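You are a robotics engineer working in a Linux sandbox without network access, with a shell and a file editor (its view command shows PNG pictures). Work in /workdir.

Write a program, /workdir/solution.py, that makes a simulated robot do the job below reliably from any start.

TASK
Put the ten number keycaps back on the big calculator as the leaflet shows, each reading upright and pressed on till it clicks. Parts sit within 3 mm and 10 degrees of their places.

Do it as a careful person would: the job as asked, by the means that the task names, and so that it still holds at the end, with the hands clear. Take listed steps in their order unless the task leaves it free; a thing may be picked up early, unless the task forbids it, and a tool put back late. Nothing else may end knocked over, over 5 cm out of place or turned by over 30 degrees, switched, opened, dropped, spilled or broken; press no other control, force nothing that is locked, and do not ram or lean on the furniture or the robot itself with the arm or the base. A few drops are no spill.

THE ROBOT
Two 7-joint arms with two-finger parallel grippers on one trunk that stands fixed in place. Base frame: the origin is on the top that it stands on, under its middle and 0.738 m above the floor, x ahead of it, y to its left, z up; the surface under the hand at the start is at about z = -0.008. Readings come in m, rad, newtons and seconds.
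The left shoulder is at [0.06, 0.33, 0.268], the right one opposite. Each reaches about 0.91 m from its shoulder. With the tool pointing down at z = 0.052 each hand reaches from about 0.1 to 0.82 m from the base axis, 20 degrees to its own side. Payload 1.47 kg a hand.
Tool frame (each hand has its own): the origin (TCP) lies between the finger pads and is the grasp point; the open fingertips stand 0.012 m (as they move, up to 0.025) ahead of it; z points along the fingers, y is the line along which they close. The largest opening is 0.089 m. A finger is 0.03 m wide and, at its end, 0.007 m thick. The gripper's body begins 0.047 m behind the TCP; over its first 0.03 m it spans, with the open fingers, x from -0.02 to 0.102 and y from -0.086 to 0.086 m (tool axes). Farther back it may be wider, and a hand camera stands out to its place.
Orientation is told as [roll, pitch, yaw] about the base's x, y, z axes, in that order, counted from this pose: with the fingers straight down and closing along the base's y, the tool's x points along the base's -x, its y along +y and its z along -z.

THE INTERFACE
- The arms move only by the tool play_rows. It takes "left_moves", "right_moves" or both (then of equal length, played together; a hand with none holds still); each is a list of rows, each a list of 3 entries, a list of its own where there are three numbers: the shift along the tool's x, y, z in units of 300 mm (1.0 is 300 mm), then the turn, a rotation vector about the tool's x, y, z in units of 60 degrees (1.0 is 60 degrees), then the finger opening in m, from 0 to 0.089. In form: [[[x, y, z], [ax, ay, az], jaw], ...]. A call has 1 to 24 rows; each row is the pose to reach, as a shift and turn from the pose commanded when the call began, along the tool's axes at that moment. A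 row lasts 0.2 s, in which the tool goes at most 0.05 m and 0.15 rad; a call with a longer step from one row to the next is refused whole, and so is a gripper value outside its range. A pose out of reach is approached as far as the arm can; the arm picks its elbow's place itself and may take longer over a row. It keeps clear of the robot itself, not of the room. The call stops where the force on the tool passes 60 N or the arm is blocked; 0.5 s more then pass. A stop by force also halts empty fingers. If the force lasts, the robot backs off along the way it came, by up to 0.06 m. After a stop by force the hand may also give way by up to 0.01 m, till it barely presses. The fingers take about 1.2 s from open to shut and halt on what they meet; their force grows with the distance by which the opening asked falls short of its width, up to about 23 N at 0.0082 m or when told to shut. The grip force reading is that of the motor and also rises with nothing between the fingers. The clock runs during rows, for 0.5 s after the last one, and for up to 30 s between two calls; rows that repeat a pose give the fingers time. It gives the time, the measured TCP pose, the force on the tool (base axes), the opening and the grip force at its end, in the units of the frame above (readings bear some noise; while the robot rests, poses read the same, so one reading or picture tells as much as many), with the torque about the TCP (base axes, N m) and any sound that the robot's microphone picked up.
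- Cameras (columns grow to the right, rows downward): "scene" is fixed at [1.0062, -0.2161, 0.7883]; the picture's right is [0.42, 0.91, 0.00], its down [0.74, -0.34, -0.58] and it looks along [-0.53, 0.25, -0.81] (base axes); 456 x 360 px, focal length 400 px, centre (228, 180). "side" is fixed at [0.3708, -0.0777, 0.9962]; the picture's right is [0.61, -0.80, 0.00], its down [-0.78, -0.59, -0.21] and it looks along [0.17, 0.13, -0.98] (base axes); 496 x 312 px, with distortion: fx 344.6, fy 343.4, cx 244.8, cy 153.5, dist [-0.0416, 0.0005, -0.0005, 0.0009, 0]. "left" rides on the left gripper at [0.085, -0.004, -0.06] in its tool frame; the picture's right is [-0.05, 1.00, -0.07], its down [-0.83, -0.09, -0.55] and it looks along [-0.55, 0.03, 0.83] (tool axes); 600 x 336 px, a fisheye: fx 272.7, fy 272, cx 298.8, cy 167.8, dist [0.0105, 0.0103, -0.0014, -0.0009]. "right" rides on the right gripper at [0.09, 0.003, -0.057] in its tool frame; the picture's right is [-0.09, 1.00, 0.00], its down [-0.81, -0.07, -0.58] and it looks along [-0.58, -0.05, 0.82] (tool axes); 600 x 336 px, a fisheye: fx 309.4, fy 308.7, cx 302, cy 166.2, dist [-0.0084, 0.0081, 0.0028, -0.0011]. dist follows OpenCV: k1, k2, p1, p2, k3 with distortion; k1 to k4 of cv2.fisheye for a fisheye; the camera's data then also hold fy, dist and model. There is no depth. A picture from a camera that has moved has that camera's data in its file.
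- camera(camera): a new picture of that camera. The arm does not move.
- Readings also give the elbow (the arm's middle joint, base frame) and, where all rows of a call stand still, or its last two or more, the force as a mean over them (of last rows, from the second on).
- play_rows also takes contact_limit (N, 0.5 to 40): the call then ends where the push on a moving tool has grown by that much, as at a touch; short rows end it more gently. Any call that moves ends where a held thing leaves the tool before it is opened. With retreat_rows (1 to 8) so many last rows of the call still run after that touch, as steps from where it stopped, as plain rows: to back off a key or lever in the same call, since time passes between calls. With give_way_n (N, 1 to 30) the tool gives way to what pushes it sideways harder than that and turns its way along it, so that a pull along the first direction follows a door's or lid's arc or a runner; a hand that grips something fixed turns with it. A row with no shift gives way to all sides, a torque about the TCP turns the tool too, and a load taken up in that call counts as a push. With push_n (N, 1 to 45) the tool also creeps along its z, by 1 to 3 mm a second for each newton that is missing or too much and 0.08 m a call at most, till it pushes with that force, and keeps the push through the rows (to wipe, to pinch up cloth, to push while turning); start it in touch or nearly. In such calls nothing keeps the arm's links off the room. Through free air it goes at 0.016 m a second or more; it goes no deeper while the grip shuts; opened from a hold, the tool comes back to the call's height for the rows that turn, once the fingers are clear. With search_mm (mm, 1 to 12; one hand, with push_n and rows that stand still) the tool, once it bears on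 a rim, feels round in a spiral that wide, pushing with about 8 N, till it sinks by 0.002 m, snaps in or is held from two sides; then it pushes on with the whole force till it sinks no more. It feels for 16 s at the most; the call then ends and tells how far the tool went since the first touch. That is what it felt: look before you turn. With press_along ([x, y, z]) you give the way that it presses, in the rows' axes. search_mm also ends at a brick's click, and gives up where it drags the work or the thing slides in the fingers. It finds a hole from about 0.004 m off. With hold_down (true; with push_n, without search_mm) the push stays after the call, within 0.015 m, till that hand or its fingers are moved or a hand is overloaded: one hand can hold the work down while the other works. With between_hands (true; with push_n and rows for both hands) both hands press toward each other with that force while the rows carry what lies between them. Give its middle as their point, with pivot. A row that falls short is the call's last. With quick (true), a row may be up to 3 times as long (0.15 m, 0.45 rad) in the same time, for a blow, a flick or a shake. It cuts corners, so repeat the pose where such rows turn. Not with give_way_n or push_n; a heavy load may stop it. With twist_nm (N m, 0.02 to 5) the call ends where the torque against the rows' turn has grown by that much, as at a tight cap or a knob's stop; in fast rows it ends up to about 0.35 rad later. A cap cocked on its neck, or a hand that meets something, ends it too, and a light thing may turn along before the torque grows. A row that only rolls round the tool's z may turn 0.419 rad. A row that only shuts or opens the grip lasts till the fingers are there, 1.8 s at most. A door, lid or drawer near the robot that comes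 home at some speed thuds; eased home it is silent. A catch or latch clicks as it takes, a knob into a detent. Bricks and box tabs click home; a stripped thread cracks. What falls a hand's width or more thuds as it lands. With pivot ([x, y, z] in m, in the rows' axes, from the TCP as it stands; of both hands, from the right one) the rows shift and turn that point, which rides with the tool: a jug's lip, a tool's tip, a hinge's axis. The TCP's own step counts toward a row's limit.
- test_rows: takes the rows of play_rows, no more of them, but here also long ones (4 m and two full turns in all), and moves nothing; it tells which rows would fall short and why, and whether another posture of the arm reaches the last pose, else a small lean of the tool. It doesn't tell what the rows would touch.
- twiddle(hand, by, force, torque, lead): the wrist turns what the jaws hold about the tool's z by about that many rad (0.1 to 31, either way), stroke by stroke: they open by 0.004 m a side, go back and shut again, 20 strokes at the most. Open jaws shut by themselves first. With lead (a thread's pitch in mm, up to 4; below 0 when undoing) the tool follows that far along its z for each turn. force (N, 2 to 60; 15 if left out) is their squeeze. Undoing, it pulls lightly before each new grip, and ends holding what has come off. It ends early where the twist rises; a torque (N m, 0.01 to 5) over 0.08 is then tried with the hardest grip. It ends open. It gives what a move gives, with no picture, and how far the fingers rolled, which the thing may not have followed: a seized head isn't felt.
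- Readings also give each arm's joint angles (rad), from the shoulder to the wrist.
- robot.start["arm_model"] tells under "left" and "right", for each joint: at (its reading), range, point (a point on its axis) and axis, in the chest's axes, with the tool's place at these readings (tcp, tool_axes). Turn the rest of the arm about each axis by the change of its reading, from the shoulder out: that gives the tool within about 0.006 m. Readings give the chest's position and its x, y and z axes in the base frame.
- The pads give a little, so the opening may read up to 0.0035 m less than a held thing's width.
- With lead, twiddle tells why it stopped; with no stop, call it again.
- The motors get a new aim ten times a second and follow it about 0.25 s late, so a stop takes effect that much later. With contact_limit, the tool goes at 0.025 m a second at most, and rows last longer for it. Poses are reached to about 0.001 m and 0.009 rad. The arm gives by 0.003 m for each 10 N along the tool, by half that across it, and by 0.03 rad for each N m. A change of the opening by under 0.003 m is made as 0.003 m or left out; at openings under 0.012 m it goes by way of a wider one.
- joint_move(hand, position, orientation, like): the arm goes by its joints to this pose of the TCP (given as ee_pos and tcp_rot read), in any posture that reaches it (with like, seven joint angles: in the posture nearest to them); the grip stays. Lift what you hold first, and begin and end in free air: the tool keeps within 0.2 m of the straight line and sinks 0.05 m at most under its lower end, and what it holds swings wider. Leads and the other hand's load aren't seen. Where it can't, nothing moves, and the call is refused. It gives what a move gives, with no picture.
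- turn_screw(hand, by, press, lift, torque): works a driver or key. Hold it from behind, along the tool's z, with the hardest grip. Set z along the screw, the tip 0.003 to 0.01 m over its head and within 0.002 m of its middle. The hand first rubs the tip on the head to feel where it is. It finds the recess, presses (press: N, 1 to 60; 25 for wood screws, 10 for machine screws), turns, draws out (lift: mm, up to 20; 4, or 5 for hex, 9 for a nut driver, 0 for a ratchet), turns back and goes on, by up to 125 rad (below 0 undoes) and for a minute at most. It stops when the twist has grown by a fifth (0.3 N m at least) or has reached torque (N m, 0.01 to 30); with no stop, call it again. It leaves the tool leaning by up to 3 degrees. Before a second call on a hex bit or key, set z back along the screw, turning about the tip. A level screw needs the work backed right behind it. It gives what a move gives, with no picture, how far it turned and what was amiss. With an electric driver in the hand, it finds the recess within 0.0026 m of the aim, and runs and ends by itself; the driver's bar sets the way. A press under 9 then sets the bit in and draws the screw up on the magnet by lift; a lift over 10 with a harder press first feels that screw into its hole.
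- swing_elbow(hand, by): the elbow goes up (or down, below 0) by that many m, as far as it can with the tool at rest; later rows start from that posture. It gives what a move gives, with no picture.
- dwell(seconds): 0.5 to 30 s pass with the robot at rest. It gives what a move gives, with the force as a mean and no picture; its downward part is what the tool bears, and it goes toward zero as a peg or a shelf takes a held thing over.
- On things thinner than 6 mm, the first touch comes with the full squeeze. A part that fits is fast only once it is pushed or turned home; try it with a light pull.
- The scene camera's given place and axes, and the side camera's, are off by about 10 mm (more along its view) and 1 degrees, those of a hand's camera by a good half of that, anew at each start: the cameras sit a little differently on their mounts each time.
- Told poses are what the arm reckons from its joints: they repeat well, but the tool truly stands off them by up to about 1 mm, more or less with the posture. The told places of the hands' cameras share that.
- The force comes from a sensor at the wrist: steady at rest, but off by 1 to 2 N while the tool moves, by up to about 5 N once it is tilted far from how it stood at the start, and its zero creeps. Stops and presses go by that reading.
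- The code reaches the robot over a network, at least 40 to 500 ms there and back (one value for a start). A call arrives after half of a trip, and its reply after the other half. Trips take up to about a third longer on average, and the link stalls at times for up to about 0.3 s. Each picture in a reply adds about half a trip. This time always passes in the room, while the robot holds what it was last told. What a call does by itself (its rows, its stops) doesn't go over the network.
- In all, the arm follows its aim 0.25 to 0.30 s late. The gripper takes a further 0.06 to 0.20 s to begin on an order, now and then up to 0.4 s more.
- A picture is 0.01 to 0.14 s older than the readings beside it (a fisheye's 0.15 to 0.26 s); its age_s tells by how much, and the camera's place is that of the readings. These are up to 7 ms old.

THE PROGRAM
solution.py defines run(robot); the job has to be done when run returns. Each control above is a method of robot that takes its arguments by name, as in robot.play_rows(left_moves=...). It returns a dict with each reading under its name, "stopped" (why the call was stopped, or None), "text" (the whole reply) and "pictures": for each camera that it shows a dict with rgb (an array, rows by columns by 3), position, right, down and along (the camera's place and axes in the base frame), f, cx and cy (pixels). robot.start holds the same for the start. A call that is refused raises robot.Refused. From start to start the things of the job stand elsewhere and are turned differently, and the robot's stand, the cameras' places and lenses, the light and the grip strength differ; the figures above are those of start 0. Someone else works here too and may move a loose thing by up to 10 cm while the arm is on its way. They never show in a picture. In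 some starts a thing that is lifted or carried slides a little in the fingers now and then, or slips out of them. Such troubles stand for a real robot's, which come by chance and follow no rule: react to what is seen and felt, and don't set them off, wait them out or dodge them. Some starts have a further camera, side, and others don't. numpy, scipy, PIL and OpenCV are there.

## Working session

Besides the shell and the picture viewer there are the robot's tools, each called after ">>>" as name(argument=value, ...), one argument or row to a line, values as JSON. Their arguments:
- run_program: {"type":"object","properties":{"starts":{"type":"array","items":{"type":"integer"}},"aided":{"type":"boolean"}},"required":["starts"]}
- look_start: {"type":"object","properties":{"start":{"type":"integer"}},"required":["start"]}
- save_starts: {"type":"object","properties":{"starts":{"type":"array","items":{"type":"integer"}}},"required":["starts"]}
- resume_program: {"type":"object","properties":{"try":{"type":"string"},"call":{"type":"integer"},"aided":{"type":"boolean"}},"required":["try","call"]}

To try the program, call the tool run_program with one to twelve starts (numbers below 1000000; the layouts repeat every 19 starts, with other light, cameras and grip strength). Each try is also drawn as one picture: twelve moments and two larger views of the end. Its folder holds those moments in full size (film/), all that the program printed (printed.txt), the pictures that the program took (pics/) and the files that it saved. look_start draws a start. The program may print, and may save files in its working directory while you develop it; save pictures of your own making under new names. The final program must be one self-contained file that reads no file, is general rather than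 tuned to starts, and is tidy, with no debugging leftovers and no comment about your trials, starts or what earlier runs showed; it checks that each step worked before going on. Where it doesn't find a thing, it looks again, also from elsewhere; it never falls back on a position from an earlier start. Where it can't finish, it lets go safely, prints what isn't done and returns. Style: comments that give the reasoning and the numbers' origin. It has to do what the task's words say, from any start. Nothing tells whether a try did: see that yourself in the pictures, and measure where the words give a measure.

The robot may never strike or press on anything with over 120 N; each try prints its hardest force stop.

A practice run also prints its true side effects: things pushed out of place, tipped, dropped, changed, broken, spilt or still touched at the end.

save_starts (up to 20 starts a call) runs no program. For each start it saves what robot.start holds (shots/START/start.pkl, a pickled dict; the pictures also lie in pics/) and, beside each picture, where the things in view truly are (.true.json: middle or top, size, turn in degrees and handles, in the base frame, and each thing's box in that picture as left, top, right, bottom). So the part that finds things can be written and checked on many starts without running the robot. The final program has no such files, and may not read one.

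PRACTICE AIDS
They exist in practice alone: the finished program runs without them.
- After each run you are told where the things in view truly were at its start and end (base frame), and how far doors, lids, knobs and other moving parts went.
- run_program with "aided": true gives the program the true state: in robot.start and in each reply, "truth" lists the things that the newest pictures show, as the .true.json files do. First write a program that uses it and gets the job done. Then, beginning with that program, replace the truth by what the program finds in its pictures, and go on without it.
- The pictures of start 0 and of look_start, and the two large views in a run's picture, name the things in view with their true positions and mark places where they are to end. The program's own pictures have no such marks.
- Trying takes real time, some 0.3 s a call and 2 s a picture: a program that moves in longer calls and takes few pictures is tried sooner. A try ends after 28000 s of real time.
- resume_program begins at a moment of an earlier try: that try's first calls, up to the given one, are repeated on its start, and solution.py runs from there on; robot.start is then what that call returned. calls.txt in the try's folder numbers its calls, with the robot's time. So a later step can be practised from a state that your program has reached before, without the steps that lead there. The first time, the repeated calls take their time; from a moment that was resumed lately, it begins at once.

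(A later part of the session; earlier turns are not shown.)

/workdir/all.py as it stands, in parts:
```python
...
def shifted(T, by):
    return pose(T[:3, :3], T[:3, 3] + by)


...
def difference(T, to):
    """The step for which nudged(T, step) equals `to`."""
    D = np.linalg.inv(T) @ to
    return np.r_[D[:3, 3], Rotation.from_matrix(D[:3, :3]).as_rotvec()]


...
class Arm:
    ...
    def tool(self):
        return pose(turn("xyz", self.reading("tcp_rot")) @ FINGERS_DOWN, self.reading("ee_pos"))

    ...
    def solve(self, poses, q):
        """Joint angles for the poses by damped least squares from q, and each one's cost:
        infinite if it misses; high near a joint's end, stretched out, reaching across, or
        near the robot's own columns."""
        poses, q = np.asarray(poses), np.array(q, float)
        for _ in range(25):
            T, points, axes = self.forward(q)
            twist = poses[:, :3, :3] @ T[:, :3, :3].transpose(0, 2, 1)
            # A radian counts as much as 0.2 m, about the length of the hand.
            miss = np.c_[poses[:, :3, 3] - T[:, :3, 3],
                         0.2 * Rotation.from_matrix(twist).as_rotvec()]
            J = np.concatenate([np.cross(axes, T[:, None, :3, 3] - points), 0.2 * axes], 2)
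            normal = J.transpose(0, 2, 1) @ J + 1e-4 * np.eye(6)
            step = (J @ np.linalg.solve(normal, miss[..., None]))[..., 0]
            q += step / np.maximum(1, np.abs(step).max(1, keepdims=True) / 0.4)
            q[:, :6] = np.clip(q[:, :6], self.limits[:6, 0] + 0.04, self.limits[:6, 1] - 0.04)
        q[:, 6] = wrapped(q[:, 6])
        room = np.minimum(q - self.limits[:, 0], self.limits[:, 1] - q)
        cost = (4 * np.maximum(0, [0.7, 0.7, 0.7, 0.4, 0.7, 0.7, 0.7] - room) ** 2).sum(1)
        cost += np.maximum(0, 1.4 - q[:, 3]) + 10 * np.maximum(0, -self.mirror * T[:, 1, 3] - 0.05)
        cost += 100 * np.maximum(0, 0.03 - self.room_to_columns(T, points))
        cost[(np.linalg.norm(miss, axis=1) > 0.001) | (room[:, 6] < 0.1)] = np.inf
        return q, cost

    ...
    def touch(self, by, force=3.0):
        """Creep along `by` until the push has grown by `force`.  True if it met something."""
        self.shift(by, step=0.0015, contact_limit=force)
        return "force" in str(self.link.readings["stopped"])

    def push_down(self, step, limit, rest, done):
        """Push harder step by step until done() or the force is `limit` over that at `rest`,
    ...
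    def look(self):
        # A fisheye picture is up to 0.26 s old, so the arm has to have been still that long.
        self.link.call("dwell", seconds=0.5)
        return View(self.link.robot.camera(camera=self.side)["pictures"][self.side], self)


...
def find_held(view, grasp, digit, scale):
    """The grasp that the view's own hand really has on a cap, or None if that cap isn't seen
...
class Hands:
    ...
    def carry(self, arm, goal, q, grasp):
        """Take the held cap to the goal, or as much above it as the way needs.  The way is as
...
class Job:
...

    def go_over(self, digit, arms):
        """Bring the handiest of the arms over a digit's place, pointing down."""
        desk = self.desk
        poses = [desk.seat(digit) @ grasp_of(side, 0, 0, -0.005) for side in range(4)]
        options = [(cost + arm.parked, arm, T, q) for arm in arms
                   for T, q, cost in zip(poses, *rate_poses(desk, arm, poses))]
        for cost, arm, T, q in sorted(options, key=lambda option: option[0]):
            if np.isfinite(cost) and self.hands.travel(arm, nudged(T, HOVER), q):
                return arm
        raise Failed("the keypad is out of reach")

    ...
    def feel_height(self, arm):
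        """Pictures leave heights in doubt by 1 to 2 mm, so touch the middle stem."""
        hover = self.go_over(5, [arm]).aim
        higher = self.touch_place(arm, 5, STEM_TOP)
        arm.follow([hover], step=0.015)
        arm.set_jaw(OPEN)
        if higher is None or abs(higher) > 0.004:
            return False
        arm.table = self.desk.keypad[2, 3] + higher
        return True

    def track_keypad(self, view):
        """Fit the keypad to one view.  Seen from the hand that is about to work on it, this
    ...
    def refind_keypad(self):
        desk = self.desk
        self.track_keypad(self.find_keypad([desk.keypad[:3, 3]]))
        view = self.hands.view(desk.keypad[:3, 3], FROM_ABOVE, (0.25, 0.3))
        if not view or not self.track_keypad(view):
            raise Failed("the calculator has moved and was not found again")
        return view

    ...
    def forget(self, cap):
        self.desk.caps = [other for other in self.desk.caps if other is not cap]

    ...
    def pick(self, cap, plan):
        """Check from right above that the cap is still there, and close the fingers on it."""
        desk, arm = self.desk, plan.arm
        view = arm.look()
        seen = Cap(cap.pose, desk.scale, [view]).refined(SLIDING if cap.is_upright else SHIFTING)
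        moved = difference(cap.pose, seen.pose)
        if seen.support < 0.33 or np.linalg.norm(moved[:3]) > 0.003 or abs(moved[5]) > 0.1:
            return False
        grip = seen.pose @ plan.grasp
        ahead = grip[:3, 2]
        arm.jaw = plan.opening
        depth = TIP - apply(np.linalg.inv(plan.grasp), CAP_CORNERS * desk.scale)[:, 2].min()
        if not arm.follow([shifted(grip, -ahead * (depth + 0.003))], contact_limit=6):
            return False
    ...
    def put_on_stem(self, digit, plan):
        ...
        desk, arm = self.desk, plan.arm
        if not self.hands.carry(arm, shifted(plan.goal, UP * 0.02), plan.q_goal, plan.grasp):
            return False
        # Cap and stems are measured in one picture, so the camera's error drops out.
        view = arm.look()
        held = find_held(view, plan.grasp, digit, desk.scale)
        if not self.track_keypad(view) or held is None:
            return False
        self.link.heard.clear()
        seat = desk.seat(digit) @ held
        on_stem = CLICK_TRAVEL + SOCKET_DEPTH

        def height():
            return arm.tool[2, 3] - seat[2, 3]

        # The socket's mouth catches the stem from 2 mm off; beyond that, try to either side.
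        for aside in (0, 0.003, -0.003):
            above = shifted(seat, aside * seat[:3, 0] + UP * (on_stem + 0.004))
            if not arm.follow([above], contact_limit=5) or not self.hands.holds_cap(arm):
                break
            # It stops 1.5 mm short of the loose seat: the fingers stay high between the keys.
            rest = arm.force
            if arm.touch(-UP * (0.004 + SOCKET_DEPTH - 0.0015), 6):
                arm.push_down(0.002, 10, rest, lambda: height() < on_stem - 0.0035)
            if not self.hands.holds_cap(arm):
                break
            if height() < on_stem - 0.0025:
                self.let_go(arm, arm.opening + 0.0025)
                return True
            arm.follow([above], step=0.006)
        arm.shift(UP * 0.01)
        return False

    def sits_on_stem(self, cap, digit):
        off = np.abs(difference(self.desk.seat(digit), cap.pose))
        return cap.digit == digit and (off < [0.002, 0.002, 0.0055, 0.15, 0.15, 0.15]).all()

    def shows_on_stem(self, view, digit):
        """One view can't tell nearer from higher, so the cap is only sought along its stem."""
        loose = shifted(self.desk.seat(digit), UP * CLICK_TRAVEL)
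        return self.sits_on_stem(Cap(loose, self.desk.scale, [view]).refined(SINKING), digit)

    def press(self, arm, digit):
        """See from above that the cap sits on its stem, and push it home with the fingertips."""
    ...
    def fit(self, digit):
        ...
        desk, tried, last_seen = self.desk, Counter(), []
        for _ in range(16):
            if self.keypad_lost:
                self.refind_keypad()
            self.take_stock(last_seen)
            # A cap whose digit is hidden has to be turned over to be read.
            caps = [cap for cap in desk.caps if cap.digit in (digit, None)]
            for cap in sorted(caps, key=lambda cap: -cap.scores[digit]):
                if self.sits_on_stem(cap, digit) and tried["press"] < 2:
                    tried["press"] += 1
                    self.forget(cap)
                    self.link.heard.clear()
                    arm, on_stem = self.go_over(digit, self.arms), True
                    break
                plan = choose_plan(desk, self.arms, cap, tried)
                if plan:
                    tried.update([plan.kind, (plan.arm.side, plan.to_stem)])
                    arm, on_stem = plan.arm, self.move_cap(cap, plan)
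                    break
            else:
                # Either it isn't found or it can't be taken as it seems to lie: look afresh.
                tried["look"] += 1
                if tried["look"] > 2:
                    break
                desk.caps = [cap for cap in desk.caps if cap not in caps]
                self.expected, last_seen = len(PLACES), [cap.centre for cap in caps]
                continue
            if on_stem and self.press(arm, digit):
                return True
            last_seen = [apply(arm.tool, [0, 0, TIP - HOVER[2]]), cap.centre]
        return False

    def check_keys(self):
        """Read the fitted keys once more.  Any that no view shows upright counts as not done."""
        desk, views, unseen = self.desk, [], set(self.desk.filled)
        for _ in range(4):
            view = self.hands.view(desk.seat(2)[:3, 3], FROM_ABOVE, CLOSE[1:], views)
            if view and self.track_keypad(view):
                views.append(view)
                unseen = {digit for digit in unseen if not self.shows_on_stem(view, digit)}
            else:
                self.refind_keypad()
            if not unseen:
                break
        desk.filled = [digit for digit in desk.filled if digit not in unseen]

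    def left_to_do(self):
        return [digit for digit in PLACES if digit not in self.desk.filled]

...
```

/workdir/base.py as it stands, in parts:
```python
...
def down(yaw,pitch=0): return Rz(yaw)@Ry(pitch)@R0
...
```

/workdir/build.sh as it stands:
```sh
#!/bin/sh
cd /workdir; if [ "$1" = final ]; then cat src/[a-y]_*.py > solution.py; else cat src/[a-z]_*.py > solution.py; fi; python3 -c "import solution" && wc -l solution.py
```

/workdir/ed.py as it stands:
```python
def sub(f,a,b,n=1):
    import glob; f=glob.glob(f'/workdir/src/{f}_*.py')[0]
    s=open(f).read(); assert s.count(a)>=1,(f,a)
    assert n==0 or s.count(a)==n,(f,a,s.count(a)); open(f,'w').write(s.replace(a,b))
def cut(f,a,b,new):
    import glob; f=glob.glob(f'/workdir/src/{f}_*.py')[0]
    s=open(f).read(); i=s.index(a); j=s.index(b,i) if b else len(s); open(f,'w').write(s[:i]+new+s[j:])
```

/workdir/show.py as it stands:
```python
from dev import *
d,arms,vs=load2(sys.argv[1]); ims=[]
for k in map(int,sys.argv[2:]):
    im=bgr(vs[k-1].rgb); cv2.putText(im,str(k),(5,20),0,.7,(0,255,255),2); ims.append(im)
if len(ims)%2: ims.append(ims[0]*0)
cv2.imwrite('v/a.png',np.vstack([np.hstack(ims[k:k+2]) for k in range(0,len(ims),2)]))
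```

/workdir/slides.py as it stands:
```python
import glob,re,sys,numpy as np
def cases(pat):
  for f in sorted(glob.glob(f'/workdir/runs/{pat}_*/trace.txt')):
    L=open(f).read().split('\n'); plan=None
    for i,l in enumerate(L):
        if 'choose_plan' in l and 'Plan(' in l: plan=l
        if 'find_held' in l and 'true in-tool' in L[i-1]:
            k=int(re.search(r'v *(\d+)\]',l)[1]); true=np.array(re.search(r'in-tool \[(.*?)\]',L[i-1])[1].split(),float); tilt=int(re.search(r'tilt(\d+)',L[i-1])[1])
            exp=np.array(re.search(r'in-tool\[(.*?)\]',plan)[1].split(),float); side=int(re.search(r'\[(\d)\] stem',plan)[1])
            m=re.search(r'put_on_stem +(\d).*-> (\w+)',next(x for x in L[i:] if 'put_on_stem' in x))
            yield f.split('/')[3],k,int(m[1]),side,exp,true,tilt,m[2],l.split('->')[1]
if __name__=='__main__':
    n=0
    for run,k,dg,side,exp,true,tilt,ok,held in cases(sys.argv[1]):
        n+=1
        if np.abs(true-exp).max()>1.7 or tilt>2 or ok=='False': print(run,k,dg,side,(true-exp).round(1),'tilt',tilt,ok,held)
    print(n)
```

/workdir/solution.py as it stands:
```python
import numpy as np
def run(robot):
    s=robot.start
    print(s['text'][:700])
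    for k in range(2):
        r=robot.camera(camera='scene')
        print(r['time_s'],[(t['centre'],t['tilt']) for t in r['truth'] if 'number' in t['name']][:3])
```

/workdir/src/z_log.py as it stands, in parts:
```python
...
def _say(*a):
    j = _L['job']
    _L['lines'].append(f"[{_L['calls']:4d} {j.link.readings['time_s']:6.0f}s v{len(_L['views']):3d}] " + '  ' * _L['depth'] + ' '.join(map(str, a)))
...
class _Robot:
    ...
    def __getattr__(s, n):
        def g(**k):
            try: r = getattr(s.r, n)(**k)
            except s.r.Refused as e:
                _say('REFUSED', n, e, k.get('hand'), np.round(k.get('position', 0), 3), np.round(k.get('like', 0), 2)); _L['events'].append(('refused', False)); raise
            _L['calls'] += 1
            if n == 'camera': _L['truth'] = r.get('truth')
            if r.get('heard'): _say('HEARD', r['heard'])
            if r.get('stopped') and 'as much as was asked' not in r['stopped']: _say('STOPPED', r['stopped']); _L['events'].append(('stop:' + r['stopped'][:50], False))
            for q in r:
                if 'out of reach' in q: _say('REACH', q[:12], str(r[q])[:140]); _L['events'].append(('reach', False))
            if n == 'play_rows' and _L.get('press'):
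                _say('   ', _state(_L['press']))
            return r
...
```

>>> resume_program(
  try="019_start35",
  call=235,
  aided=true,
)

```text
start 35: the program crashed; ended at 353 s after 1 calls; force stops 0; side effects: kc nine is still touched; picture: runs/022_start35/film.png
truly, at the start (base frame, m): big desk calculator middle [0.301, 0.047, 0.023], turned -87.0 degrees; number keycap middle [0.214, 0.242, 0.005], turned -163.0 degrees; number keycap middle [0.212, 0.295, 0.005], turned 79.0 degrees; number keycap middle [0.355, 0.244, 0.005], turned -42.0 degrees; number keycap middle [0.421, 0.238, 0.001], turned -163.0 degrees; number keycap middle [0.225, 0.427, 0.005], turned -151.0 degrees; number keycap middle [0.234, -0.115, 0.005], turned -111.0 degrees; number keycap middle [0.206, -0.148, 0.005], turned 56.0 degrees; number keycap middle [0.317, -0.081, 0.005], turned -1.0 degrees; number keycap middle [0.298, -0.147, 0.005], turned -158.0 degrees; number keycap middle [0.25, -0.252, 0.005], turned 16.0 degrees; calculator leaflet middle [0.556, -0.019, 0.128], turned -81.0 degrees; blue keycap tray middle [0.279, 0.326, 0.001], turned -86.0 degrees; brown keycap tray middle [0.296, -0.183, 0.001], turned -89.0 degrees
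truly, at the end (base frame, m): big desk calculator middle [0.301, 0.047, 0.023], turned -87.0 degrees; number keycap middle [0.214, 0.242, 0.005], turned -163.0 degrees; number keycap middle [0.327, 0.134, 0.044], turned -16.0 degrees; number keycap middle [0.355, 0.244, 0.005], turned -42.0 degrees; number keycap middle [0.421, 0.238, 0.001], turned -163.0 degrees; number keycap middle [0.225, 0.427, 0.005], turned -151.0 degrees; number keycap middle [0.234, -0.115, 0.005], turned -111.0 degrees; number keycap middle [0.206, -0.148, 0.005], turned 56.0 degrees; number keycap middle [0.317, -0.081, 0.005], turned -1.0 degrees; number keycap middle [0.298, -0.147, 0.005], turned -158.0 degrees; number keycap middle [0.25, -0.252, 0.005], turned 16.0 degrees; blue keycap tray middle [0.279, 0.326, 0.001], turned -86.0 degrees; calculator leaflet middle [0.556, -0.019, 0.128], turned -81.0 degrees; brown keycap tray middle [0.296, -0.183, 0.001], turned -89.0 degrees
time_s: 352.4
left_ee_pos: [0.3271, 0.1342, 0.065]
left_tcp_rot: [0.0, -0.004, 2.859]
left_ft_force: [-0.1, 0.1, 0.1]
left_ft_torque: [-0.03, 0.01, -0.01]
left_grip_width: 0.0187
left_grasp_force: 28.0
left_joint angles: [0.641, -0.134, -0.009, 2.733, 0.0, 0.545, 0.351]
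left_elbow: [0.0709, 0.3231, 0.565]
right_ee_pos: [0.2202, -0.6801, 0.3801]
right_tcp_rot: [-0.003, 0.0, -2.599]
right_ft_force: [-0.1, 0.0, 0.1]
right_ft_torque: [0.01, -0.02, 0.01]
right_grip_width: 0.0341
right_grasp_force: 0.1
right_joint angles: [-1.119, -0.298, -0.019, 1.909, -0.005, 1.532, -1.679]
right_elbow: [0.0429, -0.2981, 0.5641]
left joints allow a turn about the tool's z of: [3.491, -2.793]
chest position: [-0.
Traceback (most recent call last):
  File "solution.py", line 7, in run
    print(r['time_s'],[(t['centre'],t['tilt']) for t in r['truth'] if 'number' in t['name']][:3])
          ~^^^^^^^^^^
KeyError: 'time_s'
```

>>> resume_program(
  try="019_start35",
  call=236,
  aided=true,
)

```text
start 35: the program crashed; ended at 356 s after 1 calls; force stops 0; side effects: kc nine is still touched; picture: runs/023_start35/film.png
truly, at the start (base frame, m): big desk calculator middle [0.301, 0.047, 0.023], turned -87.0 degrees; number keycap middle [0.214, 0.242, 0.005], turned -163.0 degrees; number keycap middle [0.212, 0.295, 0.005], turned 79.0 degrees; number keycap middle [0.355, 0.244, 0.005], turned -42.0 degrees; number keycap middle [0.421, 0.238, 0.001], turned -163.0 degrees; number keycap middle [0.225, 0.427, 0.005], turned -151.0 degrees; number keycap middle [0.234, -0.115, 0.005], turned -111.0 degrees; number keycap middle [0.206, -0.148, 0.005], turned 56.0 degrees; number keycap middle [0.317, -0.081, 0.005], turned -1.0 degrees; number keycap middle [0.298, -0.147, 0.005], turned -158.0 degrees; number keycap middle [0.25, -0.252, 0.005], turned 16.0 degrees; calculator leaflet middle [0.556, -0.019, 0.128], turned -81.0 degrees; blue keycap tray middle [0.279, 0.326, 0.001], turned -86.0 degrees; brown keycap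 tray middle [0.296, -0.183, 0.001], turned -89.0 degrees
truly, at the end (base frame, m): big desk calculator middle [0.301, 0.047, 0.023], turned -87.0 degrees; number keycap middle [0.214, 0.242, 0.005], turned -163.0 degrees; number keycap middle [0.306, 0.02, 0.042], turned -87.0 degrees; number keycap middle [0.355, 0.244, 0.005], turned -42.0 degrees; number keycap middle [0.421, 0.238, 0.001], turned -163.0 degrees; number keycap middle [0.225, 0.427, 0.005], turned -151.0 degrees; number keycap middle [0.234, -0.115, 0.005], turned -111.0 degrees; number keycap middle [0.206, -0.148, 0.005], turned 56.0 degrees; number keycap middle [0.317, -0.081, 0.005], turned -1.0 degrees; number keycap middle [0.298, -0.147, 0.005], turned -158.0 degrees; number keycap middle [0.25, -0.252, 0.005], turned 16.0 degrees; brown keycap tray middle [0.296, -0.183, 0.001], turned -89.0 degrees; calculator leaflet middle [0.556, -0.019, 0.128], turned -81.0 degrees; blue keycap tray middle [0.279, 0.326, 0.001], turned -86.0 degrees
time_s: 355.4
left_ee_pos: [0.3058, 0.0197, 0.0646]
left_tcp_rot: [0.002, -0.004, 1.625]
left_ft_force: [0.2, 0.0, 0.1]
left_ft_torque: [-0.03, 0.05, 0.0]
left_grip_width: 0.0187
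left_grasp_force: 28.0
left_joint angles: [0.785, 0.059, 0.115, 2.508, -0.014, 0.578, -0.606]
left_elbow: [0.1049, 0.2771, 0.557]
right_ee_pos: [0.2202, -0.6801, 0.3801]
right_tcp_rot: [-0.003, 0.0, -2.599]
right_ft_force: [-0.2, 0.1, 0.2]
right_ft_torque: [-0.01, -0.04, 0.02]
right_grip_width: 0.0341
right_grasp_force: 0.1
right_joint angles: [-1.119, -0.298, -0.019, 1.909, -0.005, 1.532, -1.679]
right_elbow: [0.0429, -0.2981, 0.5641]
left joints allow a turn about the tool's z of: [2.443, -3.665]
chest position: [
Traceback (most recent call last):
  File "solution.py", line 7, in run
    print(r['time_s'],[(t['centre'],t['tilt']) for t in r['truth'] if 'number' in t['name']][:3])
          ~^^^^^^^^^^
KeyError: 'time_s'
```

```bash
cd /workdir && python - <<'E'
from ed import *
sub('b','''        cost += 100 * np.maximum(0, 0.03 - self''','''        cost += 25 * np.maximum(0, q[:, 3] - 3.04)
        cost += 100 * np.maximum(0, 0.03 - self''')
sub('b','''stretched out, reaching across, or
        near the robot's own columns."""''','''stretched out, folded up, reaching
        across, or near the robot's own columns."""''')
sub('i','''    def go_over(self, digit, arms):
        """Bring the handiest of the arms over a digit's place, pointing down."""''','''    def go_over(self, digit, handicaps):
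        """Bring the handiest arm over a digit's place, pointing down.  `handicaps` names the
        arms to choose from, each with an extra cost."""''')
sub('i',"[(cost + arm.parked, arm, T, q) for arm in arms","[(cost + arm.parked + handicaps[arm], arm, T, q) for arm in handicaps")
sub('i',"self.go_over(5, [arm])","self.go_over(5, {arm: 0})")
sub('i','''        desk, arm = self.desk, plan.arm
        if not self.hands.carry(arm, shifted(plan.goal, UP * 0.02)''','''        desk, arm = self.desk, plan.arm
        taken = find_held(arm.look(), plan.grasp, digit, desk.scale)
        taken = plan.grasp if taken is None else taken
        if not self.hands.carry(arm, shifted(plan.goal, UP * 0.02)''')
sub('i','''        self.link.heard.clear()
        seat =''','''        # If it has slid on the way, one camera can't tell in which direction: take it anew.
        if np.linalg.norm(difference(taken, held)[:3]) > 0.0012:
            return False
        self.link.heard.clear()
        seat =''')
sub('i','''        def height():
            return arm.tool[2, 3] - seat[2, 3]
''','''        def sunk():
            return seat[2, 3] + on_stem - arm.tool[2, 3]
''')
sub('i','''            if arm.touch(-UP * (0.004 + SOCKET_DEPTH - 0.0015), 6):
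                arm.push_down(0.002, 10, rest, lambda: height() < on_stem - 0.0035)
''','''            arm.touch(-UP * (0.004 + SOCKET_DEPTH - 0.0015), 6)
            if sunk() < 0.0035:
                arm.push_down(0.002, 10, rest, lambda: sunk() > 0.0035)
''')
sub('i',"            if height() < on_stem - 0.0025:","            if sunk() > 0.0025:")
sub('i','''                if self.sits_on_stem(cap, digit) and tried["press"] < 2:
                    tried["press"] += 1
                    self.forget(cap)
                    self.link.heard.clear()
                    arm, on_stem = self.go_over(digit, self.arms), True
''','''                if self.sits_on_stem(cap, digit) and tried["press"] < 3:
                    self.forget(cap)
                    self.link.heard.clear()
                    arm = self.go_over(digit, {arm: 8 * tried[arm] for arm in self.arms})
                    on_stem = True
''')
sub('i','''            if on_stem and self.press(arm, digit):
                return True
''','''            if on_stem:
                if self.press(arm, digit):
                    return True
                tried.update(["press", arm])
''')
E
grep -n "sits_on_stem.*False" runs/019_start46/trace.txt runs/019_start50/trace.txt runs/019_start32/trace.txt runs/019_start33/trace.txt | awk -F: '$2>560' | sed -E 's/ +/ /g' | grep -E "v ?(7[89]|8[0-9])" | cut -c1-150; python show.py 019_start46 82 83 84
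```

```text
runs/019_start46/trace.txt:564:[ 570 930s v 82] sits_on_stem Cap(None 0.00 sup0.54 m0.54 at[274.9 105.4 26.9] tilt3 yaw-107) 0 -> False 
runs/019_start46/trace.txt:566:[ 570 930s v 82] sits_on_stem Cap(None 0.00 sup0.70 m0.70 at[327. 89.5 28.5] tilt1 yaw-107) 4 -> False 
runs/019_start46/trace.txt:568:[ 570 930s v 82] sits_on_stem Cap(None 0.00 sup0.80 m0.80 at[353.1 81.6 27.3] tilt3 yaw-106) 7 -> False 
runs/019_start46/trace.txt:577:[ 575 935s v 83] sits_on_stem Cap(None 0.00 sup0.77 m0.77 at[353.1 81.3 26.4] tilt2 yaw-107) 7 -> False 
runs/019_start50/trace.txt:561:[ 567 978s v 82] sits_on_stem Cap(None 0.00 sup0.67 m0.67 at[310.1 108.5 23.3] tilt1 yaw-116) 7 -> False 
runs/019_start50/trace.txt:570:[ 572 983s v 83] sits_on_stem Cap(None 0.00 sup0.67 m0.67 at[237. 145.8 24. ] tilt0 yaw-118) 0 -> False 
runs/019_start50/trace.txt:572:[ 572 983s v 83] sits_on_stem Cap(None 0.00 sup0.73 m0.73 at[285.7 120.9 24.6] tilt1 yaw-117) 4 -> False 
runs/019_start50/trace.txt:574:[ 572 983s v 83] sits_on_stem Cap(None 0.00 sup0.68 m0.68 at[310.1 108.5 23.2] tilt1 yaw-116) 7 -> False 
runs/019_start33/trace.txt:591:[ 595 1063s v 81] sits_on_stem Cap(None 0.00 sup0.79 m0.79 at[278. 110. 23.4] tilt6 yaw-78) 7 -> False 
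```

View /workdir/v/a.png

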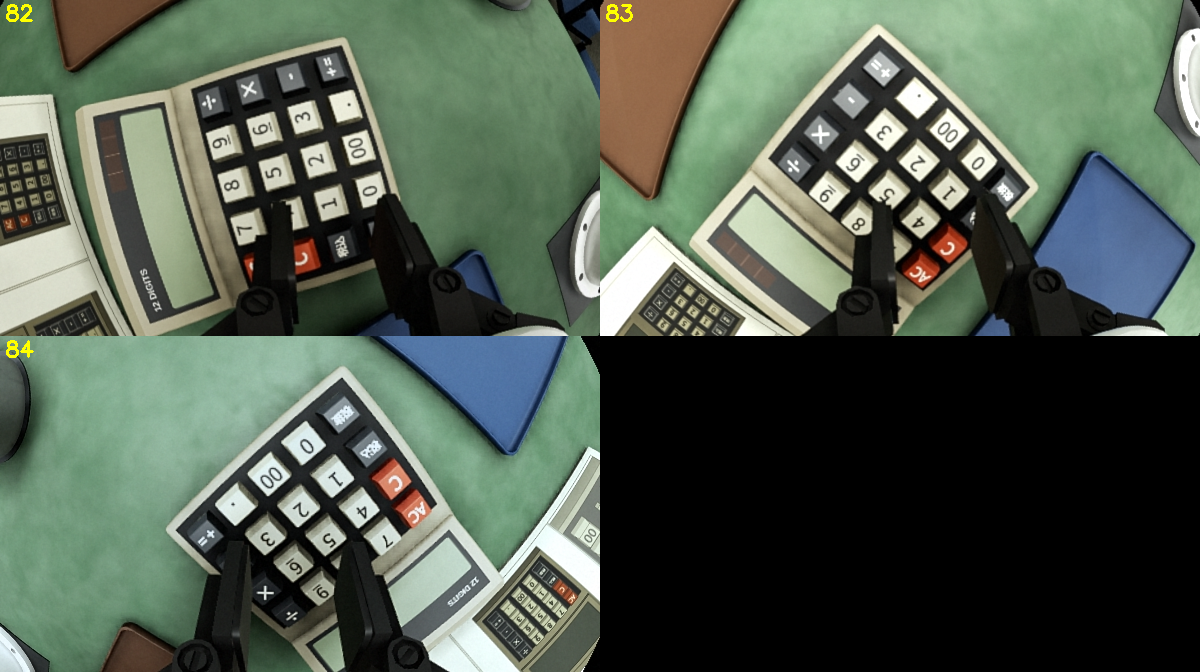

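```bash
cd /workdir && python - <<'E'
from ed import *
cut('i','    def check_keys','    def left_to_do','''    def check_keys(self):
        """Read the fitted keys once more.  Any that no view shows upright counts as not done."""
        desk, views, seen = self.desk, [], set()
        for aim in 2 * desk.filled:
            if aim in seen:
                continue
            view = self.hands.view(desk.seat(aim)[:3, 3], FROM_ABOVE, CLOSE[1:], views[-2:])
            if view and self.track_keypad(view):
                views.append(view)
                seen |= {digit for digit in desk.filled if self.shows_on_stem(view, digit)}
            else:
                self.refind_keypad()
        desk.filled = [digit for digit in desk.filled if digit in seen]

''')
sub('z',"            if r.get('stopped') and","            if 'left the' in r['text'] or 'leaves' in r['text'] or 'slip' in r['text']: _say('TEXT', r['text'][-300:].replace('\\n', ' '))\n            if r.get('stopped') and")
E
./build.sh
```

```text
1880 solution.py
```

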